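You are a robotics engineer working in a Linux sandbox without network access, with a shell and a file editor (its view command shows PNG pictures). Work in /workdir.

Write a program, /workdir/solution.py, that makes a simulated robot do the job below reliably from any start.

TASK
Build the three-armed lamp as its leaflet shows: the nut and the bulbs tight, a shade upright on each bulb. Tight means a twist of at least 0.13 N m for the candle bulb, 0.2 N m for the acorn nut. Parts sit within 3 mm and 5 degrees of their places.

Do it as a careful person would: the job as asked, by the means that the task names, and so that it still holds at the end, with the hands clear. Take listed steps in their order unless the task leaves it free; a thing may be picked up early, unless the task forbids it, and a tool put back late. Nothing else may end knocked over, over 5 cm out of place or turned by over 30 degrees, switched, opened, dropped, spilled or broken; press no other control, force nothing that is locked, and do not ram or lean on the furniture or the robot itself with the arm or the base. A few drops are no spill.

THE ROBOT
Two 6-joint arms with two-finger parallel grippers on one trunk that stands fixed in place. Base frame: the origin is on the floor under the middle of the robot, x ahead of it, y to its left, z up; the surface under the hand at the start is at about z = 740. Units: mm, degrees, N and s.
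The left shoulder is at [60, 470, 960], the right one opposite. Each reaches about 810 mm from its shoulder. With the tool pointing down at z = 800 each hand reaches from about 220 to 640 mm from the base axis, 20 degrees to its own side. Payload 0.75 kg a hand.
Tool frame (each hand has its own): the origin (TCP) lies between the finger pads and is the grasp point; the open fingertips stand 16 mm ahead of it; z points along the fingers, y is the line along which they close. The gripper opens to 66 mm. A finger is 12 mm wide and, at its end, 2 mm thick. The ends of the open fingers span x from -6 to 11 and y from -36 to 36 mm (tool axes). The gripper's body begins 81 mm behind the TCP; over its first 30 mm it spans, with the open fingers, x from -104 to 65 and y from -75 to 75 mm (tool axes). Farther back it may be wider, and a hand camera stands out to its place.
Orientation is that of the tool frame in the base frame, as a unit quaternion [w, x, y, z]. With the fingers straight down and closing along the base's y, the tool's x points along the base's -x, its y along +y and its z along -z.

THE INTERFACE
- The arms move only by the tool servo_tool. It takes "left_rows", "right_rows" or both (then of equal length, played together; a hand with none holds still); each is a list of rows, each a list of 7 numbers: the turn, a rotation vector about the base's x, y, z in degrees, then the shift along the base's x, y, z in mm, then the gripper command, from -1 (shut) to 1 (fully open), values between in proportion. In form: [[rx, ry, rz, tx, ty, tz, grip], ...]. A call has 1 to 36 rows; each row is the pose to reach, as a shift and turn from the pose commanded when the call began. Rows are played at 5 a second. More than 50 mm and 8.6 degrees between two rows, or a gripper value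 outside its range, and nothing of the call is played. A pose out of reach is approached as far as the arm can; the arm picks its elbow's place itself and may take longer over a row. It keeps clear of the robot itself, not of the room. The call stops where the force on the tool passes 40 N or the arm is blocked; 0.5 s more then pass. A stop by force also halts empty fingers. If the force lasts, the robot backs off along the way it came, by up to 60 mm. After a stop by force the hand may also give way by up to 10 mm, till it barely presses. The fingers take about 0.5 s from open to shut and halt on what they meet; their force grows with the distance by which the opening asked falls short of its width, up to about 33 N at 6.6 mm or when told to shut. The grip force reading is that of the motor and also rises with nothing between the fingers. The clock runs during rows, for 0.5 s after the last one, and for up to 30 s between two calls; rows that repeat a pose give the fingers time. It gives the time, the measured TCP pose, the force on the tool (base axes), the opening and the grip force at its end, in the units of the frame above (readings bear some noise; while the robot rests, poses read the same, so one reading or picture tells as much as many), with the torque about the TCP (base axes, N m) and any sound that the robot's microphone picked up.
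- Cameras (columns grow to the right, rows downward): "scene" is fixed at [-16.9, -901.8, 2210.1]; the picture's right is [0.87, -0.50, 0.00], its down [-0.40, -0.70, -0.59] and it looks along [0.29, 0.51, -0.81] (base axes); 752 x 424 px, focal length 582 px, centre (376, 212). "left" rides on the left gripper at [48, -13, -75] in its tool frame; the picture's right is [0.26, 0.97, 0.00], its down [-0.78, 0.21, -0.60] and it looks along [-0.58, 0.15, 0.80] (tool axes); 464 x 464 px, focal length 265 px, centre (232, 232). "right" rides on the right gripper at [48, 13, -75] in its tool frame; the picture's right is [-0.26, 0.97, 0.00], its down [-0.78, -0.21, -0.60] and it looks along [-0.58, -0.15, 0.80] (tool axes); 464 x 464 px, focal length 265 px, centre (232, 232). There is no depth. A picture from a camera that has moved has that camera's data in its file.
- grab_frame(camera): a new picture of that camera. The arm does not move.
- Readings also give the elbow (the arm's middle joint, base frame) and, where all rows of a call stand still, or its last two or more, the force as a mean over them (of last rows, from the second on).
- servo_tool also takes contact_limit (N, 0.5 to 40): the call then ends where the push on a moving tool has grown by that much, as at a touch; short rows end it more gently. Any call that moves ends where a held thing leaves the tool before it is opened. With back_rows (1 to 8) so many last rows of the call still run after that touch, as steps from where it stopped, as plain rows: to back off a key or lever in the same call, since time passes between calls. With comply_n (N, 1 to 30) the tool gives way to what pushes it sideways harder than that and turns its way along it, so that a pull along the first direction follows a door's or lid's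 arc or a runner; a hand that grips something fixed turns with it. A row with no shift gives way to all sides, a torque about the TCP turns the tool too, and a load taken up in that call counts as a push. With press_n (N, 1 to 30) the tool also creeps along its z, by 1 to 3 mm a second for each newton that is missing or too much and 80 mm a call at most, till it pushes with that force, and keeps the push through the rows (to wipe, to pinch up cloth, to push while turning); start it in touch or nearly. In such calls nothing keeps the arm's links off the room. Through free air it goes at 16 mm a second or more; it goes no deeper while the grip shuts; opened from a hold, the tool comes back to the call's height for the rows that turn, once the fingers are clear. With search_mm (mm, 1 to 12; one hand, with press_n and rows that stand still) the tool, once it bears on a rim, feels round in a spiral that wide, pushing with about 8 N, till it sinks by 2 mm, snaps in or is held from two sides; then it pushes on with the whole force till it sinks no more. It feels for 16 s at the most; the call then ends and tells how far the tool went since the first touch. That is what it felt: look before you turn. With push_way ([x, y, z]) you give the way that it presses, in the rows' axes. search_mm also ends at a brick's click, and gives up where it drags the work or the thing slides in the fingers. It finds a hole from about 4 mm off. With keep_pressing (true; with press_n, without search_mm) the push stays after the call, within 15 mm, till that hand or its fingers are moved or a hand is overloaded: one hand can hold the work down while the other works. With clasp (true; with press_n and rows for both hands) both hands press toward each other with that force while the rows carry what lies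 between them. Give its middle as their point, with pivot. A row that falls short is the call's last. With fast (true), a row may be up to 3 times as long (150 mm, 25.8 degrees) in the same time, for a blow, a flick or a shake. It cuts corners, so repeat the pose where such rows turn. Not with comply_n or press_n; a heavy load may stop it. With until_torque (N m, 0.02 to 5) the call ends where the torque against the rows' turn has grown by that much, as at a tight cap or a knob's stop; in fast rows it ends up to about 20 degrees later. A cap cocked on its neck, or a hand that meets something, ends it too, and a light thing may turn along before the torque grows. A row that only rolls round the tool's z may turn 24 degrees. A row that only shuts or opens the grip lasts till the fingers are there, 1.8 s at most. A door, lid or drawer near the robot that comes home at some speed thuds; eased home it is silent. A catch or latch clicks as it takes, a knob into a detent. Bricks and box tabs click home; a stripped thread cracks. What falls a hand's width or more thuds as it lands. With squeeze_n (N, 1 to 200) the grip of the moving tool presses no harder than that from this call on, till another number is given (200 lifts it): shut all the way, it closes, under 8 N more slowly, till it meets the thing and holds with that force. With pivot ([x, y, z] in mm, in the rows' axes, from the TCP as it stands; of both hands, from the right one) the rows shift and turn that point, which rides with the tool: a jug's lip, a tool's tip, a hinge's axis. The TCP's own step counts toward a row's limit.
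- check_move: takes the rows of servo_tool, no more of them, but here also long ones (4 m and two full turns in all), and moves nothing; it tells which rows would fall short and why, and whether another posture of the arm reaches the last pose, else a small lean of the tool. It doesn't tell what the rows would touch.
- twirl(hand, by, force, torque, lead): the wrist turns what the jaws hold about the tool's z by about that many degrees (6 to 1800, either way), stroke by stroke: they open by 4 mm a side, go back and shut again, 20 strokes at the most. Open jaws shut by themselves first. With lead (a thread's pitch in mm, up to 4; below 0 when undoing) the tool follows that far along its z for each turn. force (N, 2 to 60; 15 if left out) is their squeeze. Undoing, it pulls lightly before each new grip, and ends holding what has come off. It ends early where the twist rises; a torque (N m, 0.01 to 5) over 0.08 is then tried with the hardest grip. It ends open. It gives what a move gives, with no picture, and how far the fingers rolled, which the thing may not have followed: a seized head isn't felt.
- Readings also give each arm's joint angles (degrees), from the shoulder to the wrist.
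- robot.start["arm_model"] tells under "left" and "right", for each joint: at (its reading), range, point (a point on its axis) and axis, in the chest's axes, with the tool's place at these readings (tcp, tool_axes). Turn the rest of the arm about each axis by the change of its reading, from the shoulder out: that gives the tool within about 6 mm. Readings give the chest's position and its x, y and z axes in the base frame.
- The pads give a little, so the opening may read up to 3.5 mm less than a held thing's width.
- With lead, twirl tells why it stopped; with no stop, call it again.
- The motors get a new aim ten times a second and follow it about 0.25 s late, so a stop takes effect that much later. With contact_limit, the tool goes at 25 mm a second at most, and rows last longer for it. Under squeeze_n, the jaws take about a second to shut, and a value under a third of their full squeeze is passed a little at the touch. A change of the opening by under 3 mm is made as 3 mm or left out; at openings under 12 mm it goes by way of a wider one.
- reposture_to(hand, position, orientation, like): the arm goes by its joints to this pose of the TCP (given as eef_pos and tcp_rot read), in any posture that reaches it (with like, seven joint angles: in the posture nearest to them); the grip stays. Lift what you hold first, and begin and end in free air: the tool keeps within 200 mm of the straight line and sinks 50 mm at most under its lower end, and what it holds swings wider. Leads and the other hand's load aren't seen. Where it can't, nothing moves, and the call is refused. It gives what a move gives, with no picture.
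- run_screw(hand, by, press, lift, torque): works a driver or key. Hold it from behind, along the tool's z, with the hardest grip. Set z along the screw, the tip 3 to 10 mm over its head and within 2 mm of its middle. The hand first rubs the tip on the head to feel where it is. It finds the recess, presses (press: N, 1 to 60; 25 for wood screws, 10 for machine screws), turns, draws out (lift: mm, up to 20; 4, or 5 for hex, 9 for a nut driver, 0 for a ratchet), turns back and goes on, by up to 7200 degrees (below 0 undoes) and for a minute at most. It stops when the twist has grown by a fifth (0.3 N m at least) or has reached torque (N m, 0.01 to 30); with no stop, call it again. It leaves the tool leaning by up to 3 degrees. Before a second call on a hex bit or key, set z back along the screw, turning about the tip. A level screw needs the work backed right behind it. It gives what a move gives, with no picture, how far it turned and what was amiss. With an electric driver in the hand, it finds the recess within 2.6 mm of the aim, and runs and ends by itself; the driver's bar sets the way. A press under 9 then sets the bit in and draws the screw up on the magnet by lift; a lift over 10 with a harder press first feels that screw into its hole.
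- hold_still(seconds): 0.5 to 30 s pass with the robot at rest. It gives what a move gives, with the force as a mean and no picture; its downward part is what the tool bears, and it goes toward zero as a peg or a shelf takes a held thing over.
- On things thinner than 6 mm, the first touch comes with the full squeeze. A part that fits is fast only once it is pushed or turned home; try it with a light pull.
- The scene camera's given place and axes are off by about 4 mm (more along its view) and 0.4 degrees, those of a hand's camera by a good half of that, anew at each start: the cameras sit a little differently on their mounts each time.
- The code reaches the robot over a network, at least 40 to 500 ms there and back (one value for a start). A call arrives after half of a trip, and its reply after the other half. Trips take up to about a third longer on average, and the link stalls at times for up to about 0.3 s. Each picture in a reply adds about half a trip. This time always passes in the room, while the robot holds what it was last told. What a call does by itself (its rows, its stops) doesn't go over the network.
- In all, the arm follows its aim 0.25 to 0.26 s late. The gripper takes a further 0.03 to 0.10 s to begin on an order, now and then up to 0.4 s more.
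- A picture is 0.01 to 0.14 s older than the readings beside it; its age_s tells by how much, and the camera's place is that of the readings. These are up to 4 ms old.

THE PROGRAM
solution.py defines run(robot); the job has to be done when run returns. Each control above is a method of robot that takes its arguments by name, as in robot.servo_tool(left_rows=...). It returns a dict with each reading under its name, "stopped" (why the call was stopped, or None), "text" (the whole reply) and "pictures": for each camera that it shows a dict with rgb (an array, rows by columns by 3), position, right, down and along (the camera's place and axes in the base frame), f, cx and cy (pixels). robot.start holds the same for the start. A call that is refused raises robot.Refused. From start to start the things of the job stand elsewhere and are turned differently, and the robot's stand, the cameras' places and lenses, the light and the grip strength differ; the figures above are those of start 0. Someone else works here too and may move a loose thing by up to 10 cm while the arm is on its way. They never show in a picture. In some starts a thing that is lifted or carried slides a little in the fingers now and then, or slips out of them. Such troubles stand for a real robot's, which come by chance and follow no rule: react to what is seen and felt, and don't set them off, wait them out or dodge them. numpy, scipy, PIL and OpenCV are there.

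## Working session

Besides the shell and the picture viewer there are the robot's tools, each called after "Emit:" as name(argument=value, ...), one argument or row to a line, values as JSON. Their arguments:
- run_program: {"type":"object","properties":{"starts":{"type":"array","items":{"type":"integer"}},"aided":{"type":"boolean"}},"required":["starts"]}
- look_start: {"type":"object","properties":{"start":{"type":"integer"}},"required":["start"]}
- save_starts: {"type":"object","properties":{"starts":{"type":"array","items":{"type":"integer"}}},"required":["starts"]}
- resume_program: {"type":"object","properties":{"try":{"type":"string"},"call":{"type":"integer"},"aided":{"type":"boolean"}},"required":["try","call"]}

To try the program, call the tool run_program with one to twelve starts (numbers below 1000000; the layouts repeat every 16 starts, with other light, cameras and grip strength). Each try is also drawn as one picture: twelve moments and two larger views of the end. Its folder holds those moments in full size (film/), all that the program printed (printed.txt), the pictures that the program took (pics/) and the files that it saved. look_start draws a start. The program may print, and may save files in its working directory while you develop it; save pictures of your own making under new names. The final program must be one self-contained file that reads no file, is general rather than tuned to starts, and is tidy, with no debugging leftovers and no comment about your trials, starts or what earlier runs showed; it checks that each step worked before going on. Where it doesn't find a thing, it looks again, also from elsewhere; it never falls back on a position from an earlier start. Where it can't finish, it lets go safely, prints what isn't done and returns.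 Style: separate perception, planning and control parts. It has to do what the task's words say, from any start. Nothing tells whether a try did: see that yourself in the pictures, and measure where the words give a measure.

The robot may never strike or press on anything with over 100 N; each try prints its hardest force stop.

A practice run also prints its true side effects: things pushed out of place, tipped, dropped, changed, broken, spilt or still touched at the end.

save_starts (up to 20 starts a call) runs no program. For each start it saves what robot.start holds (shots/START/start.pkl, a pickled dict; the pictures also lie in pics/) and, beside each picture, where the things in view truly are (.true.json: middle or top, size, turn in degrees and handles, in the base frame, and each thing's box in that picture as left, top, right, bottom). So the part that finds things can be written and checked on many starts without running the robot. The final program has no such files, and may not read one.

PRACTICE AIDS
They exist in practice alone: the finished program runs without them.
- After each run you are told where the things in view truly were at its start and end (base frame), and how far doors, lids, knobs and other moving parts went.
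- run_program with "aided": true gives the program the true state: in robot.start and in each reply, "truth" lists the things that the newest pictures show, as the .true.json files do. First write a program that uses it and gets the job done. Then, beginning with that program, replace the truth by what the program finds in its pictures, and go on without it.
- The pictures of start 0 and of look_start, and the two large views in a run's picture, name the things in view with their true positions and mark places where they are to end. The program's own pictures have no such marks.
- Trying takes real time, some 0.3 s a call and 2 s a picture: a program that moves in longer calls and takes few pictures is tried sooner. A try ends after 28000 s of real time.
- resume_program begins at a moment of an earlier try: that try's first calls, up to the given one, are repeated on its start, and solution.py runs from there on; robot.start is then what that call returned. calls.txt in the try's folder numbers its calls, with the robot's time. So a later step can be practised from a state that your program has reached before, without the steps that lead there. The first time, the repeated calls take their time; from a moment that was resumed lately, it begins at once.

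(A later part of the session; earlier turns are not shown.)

```bash
cd /workdir && cat src/d_pictures.py src/e_fitting.py
```

```text
# ======================================================================================
# Perception: pictures, and where they were taken from
# ======================================================================================

def blur(image, sigma):
    return cv2.GaussianBlur(image, (0, 0), sigma)


def sample(image, uv):
    uv = uv.astype(np.float32)
    flat = uv.reshape(-1, uv.shape[-2], 2)
    values = cv2.remap(image, flat[..., 0], flat[..., 1], cv2.INTER_LINEAR, borderMode=cv2.BORDER_REPLICATE)
    return values.reshape(uv.shape[:-1] + image.shape[2:])


def flattened(image, H, shape):
    return cv2.warpPerspective(image, H, shape[::-1], flags=cv2.INTER_LINEAR | cv2.WARP_INVERSE_MAP)


def ramp(values, zero, one):
    return np.clip((values - zero) / (one - zero), 0, 1)


def log_colour(rgb, sigma):
    """Log blue and red against green, and log green."""
    logs = np.log(blur(rgb.astype(np.float32), sigma) + 4)
    return logs[..., 2] - logs[..., 1], logs[..., 0] - logs[..., 1], logs[..., 1]


class Camera:
    """A hand camera: its seat on the tool, and the table's colour as it sees it."""

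    def __init__(self, hand, kinematics):
        side = 1 if hand == "left" else -1
        axes = frame([-0.5755, 0.1542 * side, 0.8032], [-0.7758, 0.2079 * side, -0.5958])
        self.hand, self.kinematics = hand, kinematics
        self.nominal = pose([47.6, -12.7 * side, -75.3], axes)
        self.mount = self.nominal.copy()
        self.colours = []

    def place(self, joints):
        return self.kinematics.tool(joints) @ self.mount

    def table_colour(self, rgb):
        blue, red, light = log_colour(rgb[::3, ::3], 0.7)
        table = (blue > 0.1) & (blue > red) & (light > 3.9)
        if table.mean() > 0.15 or table.any() and not self.colours:
            self.colours.append([np.median(channel[table]) for channel in (blue, red, light)])
        return np.median(self.colours, 0)


class Picture:
    """A hand camera's picture with its pose, its colour classes and what the own fingers hide."""

    def __init__(self, camera, data, joints, opening):
        self.camera, self.rgb, self.opening = camera, data["rgb"], opening
        self.focal, self.centre = data["f"], np.array([data["cx"], data["cy"]]) - 0.5
        self.size = np.array(self.rgb.shape[1::-1])
        told = pose(data["position"], frame(data["along"], data["down"]))
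        self.joints = camera.kinematics.solve(told @ inverse(camera.nominal), true=False)
        if np.isnan(self.joints).any():
            self.joints = joints
        self.T = camera.place(self.joints)
        self.colour = blur(self.rgb.astype(np.float32), 0.6)
        self.classes = self._classify(camera.table_colour(self.rgb))
        self.fingers = self._finger_mask()

    @property
    def tool(self):
        return self.T @ inverse(self.camera.mount)

    def _classify(self, table):
        blue, red, light = (channel - level for channel, level in zip(log_colour(self.rgb, 0.8), table))
        plain = ramp(blue, -0.10, -0.16) * ramp(red, 0.22, 0.14)
        classes = np.zeros(self.rgb.shape[:2] + (6,), np.float32)
        classes[..., BRASS] = ramp(blue, -0.42, -0.62) * ramp(red, 0.75, 0.55)
        classes[..., DARK] = plain * ramp(blue, -0.42, -0.32) * ramp(light, -0.25, -0.55)
        classes[..., WHITE] = plain * ramp(blue, -0.50, -0.40) * ramp(light, -0.5, -0.1) * ramp(red, 0.09, 0.04)
        classes[..., RED] = ramp(red, 0.25, 0.45) * ramp(blue, -0.55, -0.35)
        classes[..., WOOD] = ramp(blue, -0.24, -0.34) * ramp(blue, -0.66, -0.52) * ramp(red, 0.25, 0.17)
        classes[..., CLOTH] = ramp(blue, -0.17, -0.10) * ramp(red, 0.16, 0.08) * ramp(light, -1.4, -1.0)
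        return classes

    def _finger_mask(self):
        mask = np.zeros(self.rgb.shape[:2], np.uint8)
        for finger in fingers(pose(), self.opening):
            local = apply(inverse(self.camera.mount) @ finger.T, finger.shape.pieces[0].hull.points)
            uv = local[:, :2] / np.maximum(local[:, 2:], 4) * self.focal + self.centre
            cv2.fillConvexPoly(mask, cv2.convexHull(np.round(uv).astype(np.int32)), 1)
        return cv2.dilate(mask, np.ones((9, 9), np.uint8)) > 0

    def project(self, points):
        """Pixels and depths."""
        local = (points - pos(self.T)) @ rot(self.T)
        return local[..., :2] / np.maximum(local[..., 2:], 1) * self.focal + self.centre, local[..., 2]

    def sees(self, points, margin=3):
        """Pixels of the points, and whether they are in the picture and clear of the fingers."""
        uv, depth = self.project(points)
        inside = (depth > 15) & (uv > margin).all(-1) & (uv < self.size - 1 - margin).all(-1)
        pixels = np.clip(uv + 0.5, 0, self.size - 1).astype(np.intp)
        return pixels, inside & ~self.fingers[pixels[..., 1], pixels[..., 0]]

    def plan_view(self, corner, cell, shape):
        """The map from the cells of a level grid (rows along x) to pixels, and the cells' depths."""
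        lens = np.array([[self.focal, 0, self.centre[0]], [0, self.focal, self.centre[1]], [0, 0, 1]])
        H = lens @ rot(self.T).T @ np.column_stack([Y * cell, X * cell, corner - pos(self.T)])
        return H, (H[2, 0] * np.arange(shape[1]) + H[2, 1] * np.arange(shape[0])[:, None] + H[2, 2]).astype(np.float32)

    def rays(self, uv):
        return np.concatenate([(uv - self.centre) / self.focal, np.ones(uv.shape[:-1] + (1,))], -1) @ rot(self.T).T

    def on_level(self, uv, height=TABLE_Z):
        rays = self.rays(uv)
        return pos(self.T) + rays * ((height - self.T[2, 3]) / rays[..., 2:])


class Grain:
    """The table's colour grain seen from straight above; it ties pictures to each other."""

    CORNER = np.array([150.0, -780.0])
    EXTENT = np.array([870.0, 1560.0])

    def __init__(self, cell, values, weights):
        self.cell, self.values, self.weights = cell, values, weights

    @classmethod
    def of(cls, picture, cell):
        shape = tuple((cls.EXTENT / cell).astype(int))
        H, depth = picture.plan_view(np.append(cls.CORNER, TABLE_Z), cell, shape)
        table = (picture.classes[..., CLOTH] > 0.5) & (picture.colour[..., 2] < 250) & (picture.colour[..., 1] > 35)
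        table = cv2.erode(cv2.morphologyEx(table.astype(np.uint8), cv2.MORPH_CLOSE, np.ones((3, 3))), np.ones((9, 9)))
        footprint = np.maximum(depth ** 2 / np.float32(picture.focal * (picture.T[2, 3] - TABLE_Z)), 0.8)
        mask = ((flattened(table.astype(np.float32), H, shape) > 0.99) & (depth > 10) & (footprint < 3.4)).astype(np.float32)
        tint = flattened(log_colour(picture.rgb, 0.9)[0], H, shape) * mask
        fine, coarse = (blur(tint, s) / (blur(mask, s) + 1e-4) for s in (1.0, 4.7))
        return cls(cell, (fine - coarse) * mask, mask / footprint ** 2)

    @classmethod
    def merged(cls, grains):
        weights = sum(g.weights for g in grains)
        return cls(grains[0].cell, sum(g.values * g.weights for g in grains) / (weights + 1e-6), weights)

    def matches(self, other, reach, half=13, step=17):
        """Pairs of table points, here and in the other grain, that look alike."""
        both = ((self.weights > 0) & (other.weights > 0)).astype(np.float32)
        if both[::8, ::8].sum() < 20:
            return np.zeros((0, 2, 3))
        r = int(np.ceil(reach / self.cell))
        wide = np.pad(other.values, r + half)
        filled = cv2.boxFilter(both, -1, (2 * half + 1,) * 2, borderType=cv2.BORDER_CONSTANT)
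        pairs = []
        for i, j in np.argwhere(filled[half:-half:step, half:-half:step] > 0.72) * step + half:
            patch = self.values[i - half:i + half + 1, j - half:j + half + 1]
            C = cv2.matchTemplate(wide[i:i + 2 * (r + half) + 1, j:j + 2 * (r + half) + 1], patch, cv2.TM_CCORR_NORMED)
            a, b = np.unravel_index(C.argmax(), C.shape)
            if C[a, b] < 0.6 or min(a, b) == 0 or max(a, b) == 2 * r:
                continue
            N = C[a - 1:a + 2, b - 1:b + 2].astype(float)
            skew = (N[0, 2] + N[2, 0] - N[0, 0] - N[2, 2]) / 4
            curve = np.array([[2 * N[1, 1] - N[0, 1] - N[2, 1], skew], [skew, 2 * N[1, 1] - N[1, 0] - N[1, 2]]])
            if np.linalg.eigvalsh(curve)[0] > 0.004:
                peak = np.linalg.solve(curve, [(N[2, 1] - N[0, 1]) / 2, (N[1, 2] - N[1, 0]) / 2])
                pairs.append([[i, j], np.array([i + a - r, j + b - r]) + peak])
        flat = np.reshape(pairs, (-1, 2, 2)) * self.cell + self.CORNER
        return np.concatenate([flat, np.full(flat.shape[:2] + (1,), TABLE_Z)], -1)


def ground_jacobian(picture, points):
    """How the table points under fixed pixels move with the camera's step."""
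    levers = points - pos(picture.T)
    J = motion_jacobian(levers)
    return J[:, :2] - (levers[:, :2] / levers[:, 2:])[:, :, None] * J[:, 2:]


class Calibration:
    """Finds the joints' zero offsets and the cameras' seats from pictures that share table grain."""

    PRIOR = np.array([1.0, 1.0, 1.0, 2.5, 4.0, 3.0, 0.3, 0.3, 0.3, 1.8, 1.8, 1.8])
    PLAY = np.array([0.07, 0.07, 0.07, 0.35, 0.35, 0.35])

    def __init__(self, cameras):
        self.cameras = cameras
        self.values = np.zeros((2, 12))
        self.grain = None

    def _adopt(self):
        for hand, values in zip(HANDS, self.values):
            camera = self.cameras[hand]
            camera.kinematics.offsets = values[:6].copy()
            camera.mount = nudged(camera.nominal, values[6:])

    def _prediction(self, picture):
        """The camera's pose by the joints, and how it changes with that hand's twelve values."""
        camera, steps = picture.camera, np.eye(6) * 0.01
        T = camera.place(picture.joints)
        varied = [camera.place(picture.joints + steps), camera.kinematics.tool(picture.joints) @ nudged(camera.mount, steps)]
        return T, difference(np.concatenate(varied), T).T / 0.01

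    def _adjust(self, pictures, links, noise):
        count = 24 + 6 * len(pictures)
        for round_ in range(9):
            H, g = np.zeros((count, count)), np.zeros(count)
            H[:24, :24] = np.diag(np.tile(self.PRIOR, 2) ** -2.0)
            g[:24] = H[:24, :24] @ self.values.ravel()

            def add(columns, J, residuals, weights):
                H[np.ix_(columns, columns)] += J.T @ (J * weights[:, None])
                g[columns] += J.T @ (residuals * weights)

            own = [24 + 6 * k + np.arange(6) for k in range(len(pictures))]
            for picture, columns in zip(pictures, own):
                T, J = self._prediction(picture)
                gap = difference(picture.T, T)
                shared = 12 * HANDS.index(picture.camera.hand) + np.arange(12)
                add(np.r_[columns, shared], np.hstack([np.eye(6), -J]), gap, 1 / (self.PLAY ** 2 + gap ** 2 / 6))
            scale = noise * max(1, 8 * 0.55 ** round_)
            for i, j, uv_i, uv_j in links:
                a, b = pictures[i].on_level(uv_i), pictures[j].on_level(uv_j)
                J = np.concatenate([ground_jacobian(pictures[i], (a + b) / 2), -ground_jacobian(pictures[j], (a + b) / 2)], 2)
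                weights = 0.5 / (scale ** 2 + norm(a - b) ** 2)
                add(np.r_[own[i], own[j]], J.reshape(-1, 12), (a - b)[:, :2].ravel(), np.repeat(weights, 2))
            step = -np.linalg.solve(H, g)
            self.values += step[:24].reshape(2, 12)
            self._adopt()
            for picture, columns in zip(pictures, own):
                picture.T = nudged(picture.T, step[columns])
        self.doubt = np.sqrt(np.diag(np.linalg.inv(H))[:24]).reshape(2, 12)

    def solve(self, pictures):
        passes = [(2.6, 65, 4.0), (1.5, 22, 1.5)] * (self.grain is None) + [(1.5, 6, 0.7), (1.5, 4, 0.6)]
        for cell, reach, noise in passes:
            grains = [Grain.of(picture, cell) for picture in pictures]
            links = []
            for i, j in itertools.combinations(range(len(pictures)), 2):
                pairs = grains[i].matches(grains[j], reach)
                if len(pairs) >= 3:
                    links.append((i, j, pictures[i].project(pairs[:, 0])[0], pictures[j].project(pairs[:, 1])[0]))
            self._adjust(pictures, links, noise)
        self.grain = Grain.merged([Grain.of(picture, 1.5) for picture in pictures])

    def register(self, picture):
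        """Refine a picture's pose against the table's grain; returns how many patches agree."""
        pairs = Grain.of(picture, 1.5).matches(self.grain, 7)
        if len(pairs) < 5:
            return 0
        uv, told = picture.project(pairs[:, 0])[0], picture.T
        for scale in (3, 1.5, 0.8, 0.6, 0.6):
            gaps = (picture.on_level(uv) - pairs[:, 1])[:, :2]
            J = ground_jacobian(picture, pairs[:, 1]).reshape(-1, 6)
            weights = np.repeat(1 / (scale ** 2 + norm(gaps) ** 2), 2)
            drift = difference(picture.T, told)
            prior = 1 / (2 * self.PLAY ** 2 + drift ** 2 / 6)
            H = J.T @ (J * weights[:, None]) + np.diag(prior)
            picture.T = nudged(picture.T, -np.linalg.solve(H, J.T @ (gaps.ravel() * weights) + prior * drift))
        return int((norm(gaps) < 1.2).sum())


# ======================================================================================
# Perception: fitting a shape's edges to pictures
# ======================================================================================

SIGHT_STEPS = np.cumsum(np.linspace(1.2, 5.5, 44)) + 0.8


def hidden(points, eye, things):
    """Which points the things hide from the eye."""
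    sight = eye - points
    reach = np.minimum(SIGHT_STEPS, norm(sight)[:, None] - 10)
    samples = points[:, None] + unit(sight)[:, None] * reach[..., None]
    blocked = np.zeros(len(points), bool)
    for thing in things:
        along = np.clip(dot(thing.middle - points, unit(sight)), 0, SIGHT_STEPS[-1])
        near = (norm(points + unit(sight) * along[:, None] - thing.middle) < thing.shape.radius) & ~blocked
        if near.any():
            blocked[near] = thing.distance(samples[near], 1).min(1) < -0.35
    return blocked


class Sighting:
    """The edges that a thing should show in one picture, and where the picture has them."""

    def __init__(self, thing, picture, others=(), carrier=np.eye(4)):
        self.picture, self.carrier = picture, carrier
        placed = Thing(thing.shape, carrier @ thing.T)
        eye = apply(inverse(placed.T), pos(picture.T)[None])[0]
        gap = max(1.5, 4.5 * norm(eye - thing.shape.middle) / picture.focal)
        columns = thing.shape.edges(eye, gap)
        points = apply(placed.T, columns[0])
        keep = picture.sees(points, 6)[1] & (points[:, 2] > TABLE_Z - 3)
        keep[keep] = ~hidden(points[keep], pos(picture.T), [placed, *others])
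        self.points, self.tangents, self.outward, self.outline, self.materials = (c[keep] for c in columns)
        self.targets = self.normals = self.strength = None

    def search(self, T, reach):
        """Look across each edge, up to `reach` pixels, for the step in colour that suits it best."""
        picture, T = self.picture, self.carrier @ T
        uv, along, out = (picture.project(apply(T, self.points + d))[0] for d in (0, self.tangents * 0.2, self.outward * 0.2))
        along = unit(along - uv)
        normals = along[:, ::-1] * [1, -1]
        normals *= np.where(dot(normals, out - uv) < 0, -1, 1)[:, None]
        offsets = np.arange(-2 * np.ceil(reach) - 6, 2 * np.ceil(reach) + 7) / 2
        lines = uv[:, None] + normals[:, None] * offsets[:, None]
        colour = sum(sample(picture.colour, lines + along[:, None] * s) for s in (-1.2, 0, 1.2)) / 3
        slope = norm(np.gradient(colour, axis=1)) * 2
        contrast = norm(np.gradient(np.log(colour + 12), axis=1)) * 2
        own = np.zeros(lines.shape[:2], np.float32)
        for material in np.unique(self.materials):
            rows = self.materials == material
            own[rows] = sample(np.ascontiguousarray(picture.classes[..., material]), lines[rows])
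        inner, outer = np.roll(own, 4, 1), np.roll(own, -4, 1)
        score = contrast / (contrast + 0.12) * (0.25 + 0.75 * inner)
        score *= np.where(self.outline[:, None], 1 - 0.45 * outer, 0.8)
        score *= (slope >= np.roll(slope, 1, 1)) & (slope > np.roll(slope, -1, 1)) & (np.abs(offsets) <= reach)
        best = np.clip((score * np.exp(-(offsets / reach) ** 2)).argmax(1), 1, len(offsets) - 2)
        rows = np.arange(len(uv))
        before, peak, after = (slope[rows, best + k] for k in (-1, 0, 1))
        found = offsets[best] + np.clip((after - before) / np.maximum(2 * peak - before - after, 1e-6), -1, 1) / 4
        self.normals, self.targets = normals, dot(uv, normals) + found
        self.strength = ramp(score[rows, best], 0.08, 0.4)

    def residuals(self, T):
        """Pixel gaps, and how they change as the edge points move."""
        picture = self.picture
        points = apply(self.carrier @ T, self.points)
        uv, depth = picture.project(points)
        slant = dot(self.normals, uv - picture.centre)[:, None]
        gradient = np.hstack([self.normals * picture.focal, -slant]) / np.maximum(depth, 1)[:, None] @ rot(picture.T).T
        return dot(uv, self.normals) - self.targets, gradient, points


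class Fit:
    """A fitted pose, with the share of expected edges that were found and the pose's covariance."""

    def __init__(self, T, shares, counts, covariance):
        self.T, self.shares, self.counts, self.covariance = T, np.array(shares), np.array(counts), covariance
        self.share = float(self.shares @ self.counts / max(self.counts.sum(), 1))


def fit_pose(thing, pictures, others=(), slack=(6.0, 6.0), reaches=(10, 6, 3.5, 2, 2), carriers=None):
    """Fit a thing to pictures. `slack` is the doubt in its turn and place: two or six numbers.

    With `carriers`, the thing's pose counts from a frame that stood at these poses for the pictures.
    """
    slack = np.repeat(slack, 6 // len(slack)) ** -2.0
    carriers = [np.eye(4)] * len(pictures) if carriers is None else carriers
    start, T = thing.T @ pose(thing.shape.middle), thing.T
    sightings, H = [], np.diag(slack)
    for stage, reach in enumerate(reaches):
        if stage % 2 == 0 and (stage < len(reaches) - 1 or not stage):
            sightings = [Sighting(Thing(thing.shape, T), p, others, c) for p, c in zip(pictures, carriers)]
        usable = [s for s in sightings if len(s.points) > 5]
        for sighting in usable:
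            sighting.search(T, reach)
        for scale in (reach / 2.5, reach / 4, reach / 4):
            centred = T @ pose(thing.shape.middle)
            H, g = np.diag(slack), slack * difference(centred, start)
            for s in usable:
                gaps, gradient, points = s.residuals(T)
                levers = apply(inverse(s.carrier), points) - pos(centred)
                J = np.einsum("ni,nij->nj", gradient @ rot(s.carrier), motion_jacobian(levers))
                weights = s.strength / (scale ** 2 + gaps ** 2) / 4
                H, g = H + J.T @ (J * weights[:, None]), g + J.T @ (gaps * weights)
            T = nudged(centred, -np.linalg.solve(H, g)) @ pose(-thing.shape.middle)
    shares = [float(np.mean(s.strength * ramp(np.abs(s.residuals(T)[0]), 1.6, 0.8))) if len(s.points) > 5 else 0.0
              for s in sightings]
    return Fit(T, shares, [len(s.points) for s in sightings], np.linalg.inv(H))


def fit_sockets(column, pictures, others):
    """Find how a column is turned, once its place is known."""
    turned = [Thing(COLUMN, T) for T in column.T @ pose(R=about(Z, np.arange(-60, 60, 10)))]
    best = max((fit_pose(thing, pictures[:3], others, (0.1, 0.1, 8, 0.3, 0.3, 0.2), (3,)) for thing in turned), key=lambda fit: fit.share)
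    return fit_pose(Thing(COLUMN, best.T), pictures, others, (0.2, 0.2, 8, 2, 2, 0.6), (3, 2, 2))


def fit_spokes(shade, pictures):
    """The shade's pose, turned so that one of its three bright spokes lies along its x."""
    poses = shade.T @ pose(R=about(Z, np.arange(0, 360, 4)))
    points = apply(poses, spread(*SPOKE, 2.5)).reshape(-1, 3)
    total, count = np.zeros(len(points)), np.zeros(len(points))
    for picture in pictures:
        seen = picture.sees(points)[1] & ~hidden(points, pos(picture.T), [shade])
        if seen.any():
            light = np.log(sample(picture.colour, picture.project(points)[0][None])[0, :, 0] + 25)
            total, count = total + seen * (light - np.median(light[seen])), count + seen
    scores = total.reshape(3, 30, -1).sum((0, 2)) / (count.reshape(3, 30, -1).sum((0, 2)) + 5)
    return poses[ndimage.gaussian_filter1d(scores, 1, mode="wrap").argmax()]
```

```bash
cd /workdir && cat src/f_finding.py src/h_clearance.py
```

```text
# ======================================================================================
# Perception: finding things anywhere on the table
# ======================================================================================

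def sphere_directions(count):
    k = np.arange(count) + 0.5
    return heading(k * 137.5078, np.degrees(np.arcsin(1 - 2 * k / count)))


ANY_AXIS = np.array([np.eye(3)] + [turn_onto(Z, d) for d in sphere_directions(140)])
STANDING = {COLUMN: 120, ARM_RACK: 360, BULB_RACK: 180, SLEEVE_BOARD: 180, LEAFLET: 360}
CORES = {COLUMN: 8.0, ARM_RACK: 8.0, HOLDER_ON_PAN: 26.0}
CELL = 4.0
GRID_CORNER = np.array([160.0, -720.0, TABLE_Z + 2])
GRID_COUNTS = np.array([180, 370, 46])


def cell_centres(cells):
    return GRID_CORNER + cells * CELL


def cells_of(points):
    return np.moveaxis(np.clip((points - GRID_CORNER) / CELL + 0.5, 0, GRID_COUNTS - 1).astype(np.intp), -1, 0)


def gathered(picture, layers, level):
    """Layers of a picture spread over one level of the grid, counting less from afar."""
    shape = tuple(GRID_COUNTS[:2])
    H, depth = picture.plan_view(cell_centres(Z * level), CELL, shape)
    return flattened(layers, H, shape) * ((depth > 30) * (300 / np.maximum(depth, 250)) ** 2)[..., None]


class Backdrop:
    """The table top's outline and the leaflet that stands on it."""

    def __init__(self, pictures):
        sums = sum(gathered(p, np.dstack([p.classes[..., CLOTH] * ~p.fingers, ~p.fingers]), 0) for p in pictures)
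        cloth = sums[..., 0] / (sums[..., 1] + 0.1)
        plain = ndimage.binary_opening(cloth > 0.55, iterations=3)
        labels = ndimage.label(plain)[0]
        cells = np.argwhere(labels == np.bincount(labels[plain]).argmax())
        outline = cv2.boxPoints(cv2.minAreaRect((GRID_CORNER[:2] + cells * CELL).astype(np.float32)))
        self.table = Hull(CLOTH, [(x, y, z) for x, y in outline for z in (0, 2000)])
        self.leaflet = self._find_leaflet(np.minimum(cloth, 0.4), pictures)

    @staticmethod
    def _find_leaflet(cloth, pictures):
        def border(margin):
            corners = np.array([[60, 210 + margin, 0], [-margin, 210 + margin, 0]])
            corners = np.vstack([corners, corners[::-1] * [1, -1, 1]])
            return np.vstack([spread(a, b, 12) for a, b in zip(corners, corners[1:])])

        places = np.stack(np.meshgrid(np.arange(540, 860, 6), np.arange(-260, 260, 8), TABLE_Z), -1).reshape(-1, 1, 3)
        poses = pose(places, about(Z, np.arange(-24, 25, 2))).reshape(-1, 4, 4).astype(np.float32)
        inside, outside = (cloth[tuple(cells_of(apply(poses, border(margin)))[:2])].mean(1) for margin in (-7, 7))
        guess = Thing(LEAFLET, poses[(outside - inside).argmax()].astype(float))
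        return verify(LEAFLET, guess.T, pictures, [])[0]

    def plain(self, picture):
        """The pixels that would show the bare table if nothing but the leaflet stood on it."""
        uv = np.moveaxis(np.mgrid[1.5:picture.size[1]:4, 1.5:picture.size[0]:4][::-1], 0, -1)
        ground = picture.on_level(uv)
        plain = (picture.rays(uv)[..., 2] < -0.1) & (self.table.distance(ground) < -4)
        back = inverse(self.leaflet.T)
        eye, ground = apply(back, pos(picture.T)[None])[0], apply(back, ground)
        plain &= (ground[..., 0] < -4) | (np.abs(ground[..., 1]) > 216)
        facing = heading(180, 30)
        share = dot(eye, facing) / (dot(eye - ground, facing) + 1e-9)
        hit = eye + (ground - eye) * share[..., None]
        plain &= (share < 0) | (share > 1) | (np.abs(hit[..., 1]) > 216) | (hit[..., 2] > 270)
        return cv2.resize(plain.astype(np.uint8), tuple(picture.size), interpolation=cv2.INTER_NEAREST) > 0


class Votes:
    """For each cell of the space over the table, how far the pictures agree on each material."""

    def __init__(self, pictures, backdrop):
        self.table = backdrop.table
        sums = np.zeros((2, GRID_COUNTS[2], *GRID_COUNTS[:2], 4), np.float32)
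        for picture in pictures:
            usable = backdrop.plain(picture) & ~picture.fingers
            layers = np.dstack([picture.classes, usable]) * usable[..., None]
            for total, four in zip(sums, (layers[..., :4].copy(), layers[..., -4:].copy())):
                for level in range(GRID_COUNTS[2]):
                    total[level] += gathered(picture, four, level)
        shares = np.concatenate([sums[0], sums[1, ..., 7 - len(COLOURS):-1]], -1) / (sums[1, ..., -1:] + 0.4)
        shares = shares.transpose(3, 1, 2, 0)
        self.values = np.ascontiguousarray(np.maximum(shares[:CLOTH] - 1.5 * shares[CLOTH], -0.4))

    def erase(self, thing):
        """Take the votes away that a known thing accounts for."""
        corners = apply(thing.T, thing.shape.points)
        low, high = cells_of(corners.min(0) - 12), cells_of(corners.max(0) + 16)
        cells = np.moveaxis(np.mgrid[low[0]:high[0], low[1]:high[1], low[2]:high[2]], 0, -1)
        gaps = thing.distance(cell_centres(cells), 20)
        region = self.values[:, low[0]:high[0], low[1]:high[1], low[2]:high[2]]
        region[:, gaps < -1] = -0.4
        for material in np.unique(thing.shape.materials):
            region[material][gaps < 4] = np.minimum(region[material][gaps < 4], 0)

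    def scorer(self, shape, count):
        """A function that rates poses of the shape: its material inside its skin, and none just outside."""
        rays = shape.points[:, None] + shape.normals[:, None] * np.arange(4, 60, 3)[:, None]
        exposed = np.nonzero(shape.distance(rays).min(1) > 1)[0]
        picked = exposed[np.linspace(0, len(exposed) - 1, min(count, len(exposed))).astype(int)]
        points, normals, materials = shape.points[picked], shape.normals[picked], shape.materials[picked]
        skin = np.vstack([points - normals * 1.5, points + normals * (5 + shape.radius / 15)]).astype(np.float32)

        def rate(poses):
            placed = apply(poses.astype(np.float32), skin)
            inside, outside = np.split(self.values[(np.tile(materials, 2), *cells_of(placed))], 2, -1)
            heights, beyond = np.split(placed[..., 2] - TABLE_Z, 2, -1)
            inside = np.where(heights < -2, -0.4, inside)
            return inside.mean(-1) - 0.5 * (np.maximum(outside, 0) * (beyond > 0)).mean(-1)
        return lambda poses: np.concatenate([rate(poses[k:k + 8000]) for k in range(0, len(poses), 8000)])

    def guesses(self, shape, count):
        """The best few poses for a shape, well apart, with their scores."""
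        standing, core = shape in STANDING, Z * CORES.get(shape, shape.middle[2])
        values = self.values[DARK if shape is HOLDER_ON_PAN else np.bincount(shape.materials).argmax()]
        stride = 2 if shape.radius < 50 else 3
        cells = np.argwhere(values[::stride, ::stride, ::1 if standing else 2] > 0.15) * [stride, stride, 2 - standing]
        cells = cells[(self.table.distance(cell_centres(cells)) < 12) & ((cells[:, 2] == core[2] // CELL) | (not standing))]
        seeds = cell_centres(cells[np.argsort(-values[tuple(cells.T)])[:3000]])
        if not len(seeds):
            return []
        if standing:
            seeds[:, 2] = TABLE_Z + core[2]
        turns = about(Z, np.arange(0, STANDING[shape], 7.5)) if standing else ANY_AXIS
        poses = pose(seeds[:, None] - turns @ core, turns).reshape(-1, 4, 4)
        poses = poses[np.argsort(-self.scorer(shape, 60 if standing else 30)(poses))[:15000]]
        rate, found = self.scorer(shape, 200), []
        poses = poses[np.argsort(-rate(poses))]
        while len(poses) and len(found) < count:
            found.append(climb(poses[0], shape, rate, standing))
            near = norm(apply(poses, core[None])[:, 0] - apply(poses[0], core[None])) < max(16, 0.45 * shape.radius)
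            alike = angle_between(poses[:, :3, 0 if standing else 2], poses[0, :3, 0 if standing else 2]) < 55
            poses = poses[~(near & alike)]
        return found


def climb(T, shape, rate, standing):
    """Improve a pose by ever smaller random steps; returns it with its score."""
    random = np.random.default_rng(0)
    free = np.array([0, 0, 1, 1, 1, 0]) * 0.6 if standing else np.ones(6)
    centred = T @ pose(shape.middle)
    for size in (1.0, 0.7, 0.5, 0.3):
        steps = random.normal(size=(120, 6)) * [9, 9, 9, 4, 4, 4] * free * size
        steps[0] = 0
        scores = rate(nudged(centred, steps) @ pose(-shape.middle))
        centred = nudged(centred, steps[np.argsort(-scores)[:6]].mean(0))
    T = centred @ pose(-shape.middle)
    return T, float(rate(T[None])[0])


def best_views(thing, pictures, count=6):
    """The pictures that show a thing largest, from different sides."""
    points = apply(thing.T, thing.shape.points[:40])
    sights = np.array([thing.middle - pos(picture.T) for picture in pictures])
    worth = np.array([picture.sees(points)[1].mean() for picture in pictures]) * (150 / np.maximum(norm(sights), 100)) ** 1.5
    chosen = []
    while len(chosen) < count and worth.max() > 0.03:
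        chosen.append(worth.argmax())
        worth = worth * ramp(angle_between(sights, sights[chosen[-1]]), -15, 45)
        worth[chosen] = 0
    return [pictures[k] for k in chosen]


def colour_match(thing, pictures, others=()):
    """The share of a thing's visible surface that has its material's colour in the pictures."""
    total = count = 0.0
    points, normals = apply(thing.T, thing.shape.points[:150]), thing.shape.normals[:150] @ rot(thing.T).T
    for picture in pictures:
        pixels, seen = picture.sees(points)
        seen &= dot(unit(pos(picture.T) - points), normals) > 0.35
        seen[seen] = ~hidden(points[seen], pos(picture.T), [thing, *others])
        total += picture.classes[pixels[seen, 1], pixels[seen, 0], thing.shape.materials[:150][seen]].sum()
        count += seen.sum()
    return total / max(count, 8)


def verify(shape, T, pictures, others):
    """Fit a guess to the pictures; returns the thing and how well it suits them."""
    thing = Thing(shape, T)
    views = best_views(thing, pictures)
    slack = (0.3, 0.3, 8, 8, 8, 0.6) if shape in STANDING else (12, 6)
    fit = fit_pose(thing, views, others, slack, reaches=(9, 6, 4, 3, 2, 2))
    if shape is COLUMN:
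        fit = fit_sockets(Thing(shape, fit.T), views, others)
    thing = Thing(shape, fit.T)
    return thing, fit.share * np.sqrt(colour_match(thing, views, others)) * ramp(fit.counts.sum(), 10, 50)


def overlap(a, b):
    """The share of a's surface that lies in or on b."""
    return float((b.distance(apply(a.T, a.shape.points), 5) < 1).mean())


def find(shape, count, votes, pictures, known):
    """Up to `count` things of a shape, other than the known ones."""
    if shape is ARM:
        rate, guesses = votes.scorer(ARM, 250), []
        for T, score in votes.guesses(HOLDER_ON_PAN, 6 + 5 * count):
            poses = T @ pose(R=about(Z, np.arange(0, 360, 8))) @ inverse(HOLDER)
            guesses.append(climb(poses[rate(poses).argmax()], ARM, rate, False))
    else:
        guesses = votes.guesses(shape, 4 + 5 * count)
    found = []
    for T, score in sorted(guesses, key=lambda pair: -pair[1]):
        sure = [thing for thing, quality in found if quality > 0.6]
        if score > 0.05 and len(sure) < count and all(overlap(Thing(shape, T), thing) < 0.2 for thing in sure):
            found.append(verify(shape, T, pictures, known + sure))
    things = []
    for thing, quality in sorted(found, key=lambda pair: -pair[1]):
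        if quality > 0.33 and len(things) < count and all(overlap(thing, other) < 0.3 for other in known + things):
            thing.quality = quality
            things.append(thing)
            votes.erase(thing)
    return things


# ======================================================================================
# Planning: clearance and paths
# ======================================================================================

class Probe:
    """Points of a moving body, in small clusters so that far things are ruled out quickly."""

    def __init__(self, points, spacing, padding=0.0):
        seeds = points[thinned(points, spacing)]
        owner = norm(points[:, None] - seeds).argmin(1)
        self.clusters = np.array([np.resize(points[owner == k], (np.bincount(owner).max(), 3)) for k in range(len(seeds))])
        self.centres = self.clusters.mean(1)
        self.radii = norm(self.clusters - self.centres[:, None]).max(1)
        self.points, self.padding = points, padding

    def clearance(self, poses, things, within):
        """For each pose, the gap to the table and the things, cut off at `within`."""
        reach = within + self.padding
        gaps = np.minimum((poses[:, 2, :3] @ self.points.T).min(1) + poses[:, 2, 3] - TABLE_Z, reach)
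        centres = apply(poses, self.centres)
        for thing in things:
            rows, columns = np.nonzero(thing.distance(centres, reach + self.radii.max() + 1) - self.radii < gaps[:, None])
            if len(rows):
                np.minimum.at(gaps, rows, thing.distance(apply(poses[rows], self.clusters[columns]), reach).min(1))
        return gaps - self.padding


def finger_probe(shape):
    skin = shape.pieces[0].surface(1.5)[0]
    tip = skin[skin[:, 2] > -4]
    return Probe(np.vstack([tip[thinned(tip, 2.5)], shape.points]), 16)


FINGER_PROBES = [finger_probe(shape) for shape in FINGERS]
PALM_PROBE = Probe(PALM.points, 36, 6)
LINK_PROBE = Probe(np.outer(np.arange(0, 301, 20), Z), 50, 46)


@functools.cache
def load_probe(shape):
    return Probe(shape.points, 20)


def hand_clearance(tools, openings, things, within):
    """The gap that fingers and palm keep at these tool poses."""
    half = np.broadcast_to(openings, len(tools))[:, None] * Y / 2
    gaps = [probe.clearance(tools @ pose(half * side), things, within) for probe, side in zip(FINGER_PROBES, (1, -1))]
    return np.minimum.reduce([*gaps, PALM_PROBE.clearance(tools, things, within)])


def forearm_pose(elbow, wrist):
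    return pose(elbow, frame(wrist - elbow, np.cross(wrist - elbow, [0.01, 0.02, 1])))


def arm_body(kinematics, joints, opening):
    """An arm as things that the other one has to avoid."""
    elbow, wrist, tool = kinematics.links(joints)
    return [*fingers(tool, opening), Thing(PALM, tool), Thing(LINK, forearm_pose(elbow, wrist))]


class Space:
    """The room that one arm has among some things, with its opening and its load (posed in the tool)."""

    MARGIN = 22.0

    def __init__(self, kinematics, things, opening, load=None, table=None):
        self.kinematics, self.opening, self.load, self.table = kinematics, opening, load, table
        self.things = [*things, Thing(TRUNK, pose())]

    def clearance(self, joints, within=MARGIN, opening=None):
        """The smallest gap for each set of joint angles; -99 out of reach."""
        result = np.full(len(joints), -99.0)
        valid = self.kinematics.room(joints) > -1.5
        if valid.any():
            elbow, wrist, tools = self.kinematics.links(joints[valid])
            openings = np.broadcast_to(self.opening if opening is None else opening, len(joints))[valid]
            gaps = [hand_clearance(tools, openings, self.things, within),
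                    LINK_PROBE.clearance(forearm_pose(elbow, wrist), self.things, within)]
            if self.load:
                gaps.append(load_probe(self.load.shape).clearance(tools @ self.load.T, self.things, within))
            result[valid] = np.minimum.reduce(gaps)
        return result

    def line_clearance(self, starts, shifts, steps, within=8.0, opening=None):
        """The smallest gap while tool poses go straight by these shifts; -99 where they cannot."""
        gaps, before = np.full(len(starts), float(within)), None
        for share in np.linspace(0, 1, steps):
            joints = self.kinematics.solve(shifted(starts, shifts * share))
            if before is not None:
                joints[~(np.abs(joints - before).max(1) < 40)] = np.nan
            joints[gaps < -3] = np.nan
            gaps, before = np.minimum(gaps, self.clearance(joints, within, opening)), joints
        return gaps

    def _safety(self, joints):
        """Clearance, less what a load risks by leaving the table's outline or by leaning."""
        gaps = self.clearance(joints)
        if self.load:
            poses = self.kinematics.tool(joints) @ self.load.T
            gaps = np.minimum(gaps, -self.table.distance(apply(poses, self.load.shape.middle[None])[:, 0]) / 2)
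            gaps = np.minimum(gaps, self.MARGIN + MOST_LEAN.get(self.load.shape, 180) - angle_between(axis_z(poses), Z))
        return gaps

    def _stations(self, start, goal, count, random):
        """Free joint angles round and above the straight way."""
        between = start + (goal - start) * np.clip(random.uniform(-0.3, 1.3, (count * 6, 1)), 0, 1)
        scales = random.uniform(0.1, 1, (len(between), 1))
        tools = self.kinematics.tool(between)
        if self.load and self.load.shape in MOST_LEAN:
            tools[:, :3, :3] = np.array([turn_onto(axis, Z) for axis in axis_z(tools @ self.load.T)]) @ rot(tools)
            turns = random.normal(size=(len(tools), 3)) * Z * 30
        else:
            turns = random.normal(size=(len(tools), 3)) * 30
        shifts = random.normal(size=(len(tools), 3)) * [110, 110, 70] + Z * 110
        joints = self.kinematics.solve(nudged(tools, np.hstack([turns, shifts]) * scales))
        joints = joints[self.kinematics.room(joints) > 2]
        return joints[self._safety(joints) > self.MARGIN - 0.1][:count]

    def path(self, start, goal):
        """Joint waypoints from start to goal, or None. Tight ends may be left and entered gradually."""
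        ends = np.array([start, goal])
        end_gaps, end_tools = self._safety(ends), self.kinematics.tool(ends)
        random = np.random.default_rng(1)

        def is_free(a, b):
            joints = np.linspace(a, b, int(travel(a, b) / 14) + 3)[1:-1]
            steps = difference(self.kinematics.tool(joints)[:, None], end_tools)
            needed = (end_gaps - 2.5 + 0.2 * (norm(steps[..., 3:]) + norm(steps[..., :3]))).min(1)
            needed = np.minimum(needed, self.MARGIN - 2)
            return all((self._safety(joints[k::3]) > needed[k::3]).all() for k in (1, 0, 2))

        if is_free(start, goal):
            return [goal]
        for count in (40, 110):
            nodes = np.vstack([ends, self._stations(start, goal, count, random)])
            costs, checked = travel(nodes[:, None], nodes) + 60, set()
            costs[0, 1] = costs[1, 0] = np.inf
            while len(checked) < 4 * count:
                lengths, before = dijkstra(costs, indices=1, return_predecessors=True)
                if np.isinf(lengths[0]):
                    break
                route = [0]
                while route[-1] != 1:
                    route.append(before[route[-1]])
                for i, j in zip(route, route[1:]):
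                    if (i, j) not in checked:
                        checked |= {(i, j)}
                        if not is_free(nodes[i], nodes[j]):
                            costs[i, j] = costs[j, i] = np.inf
                            break
                else:
                    return list(nodes[route[1:]])
        return None


MOST_LEAN = {COLUMN: 6, SHADE: 20}


def travel(a, b):
    """Roughly how far the hand's corners go between two sets of joint angles."""
    return norm((a - b) * [9, 9, 7, 3.5, 3.5, 2])
```

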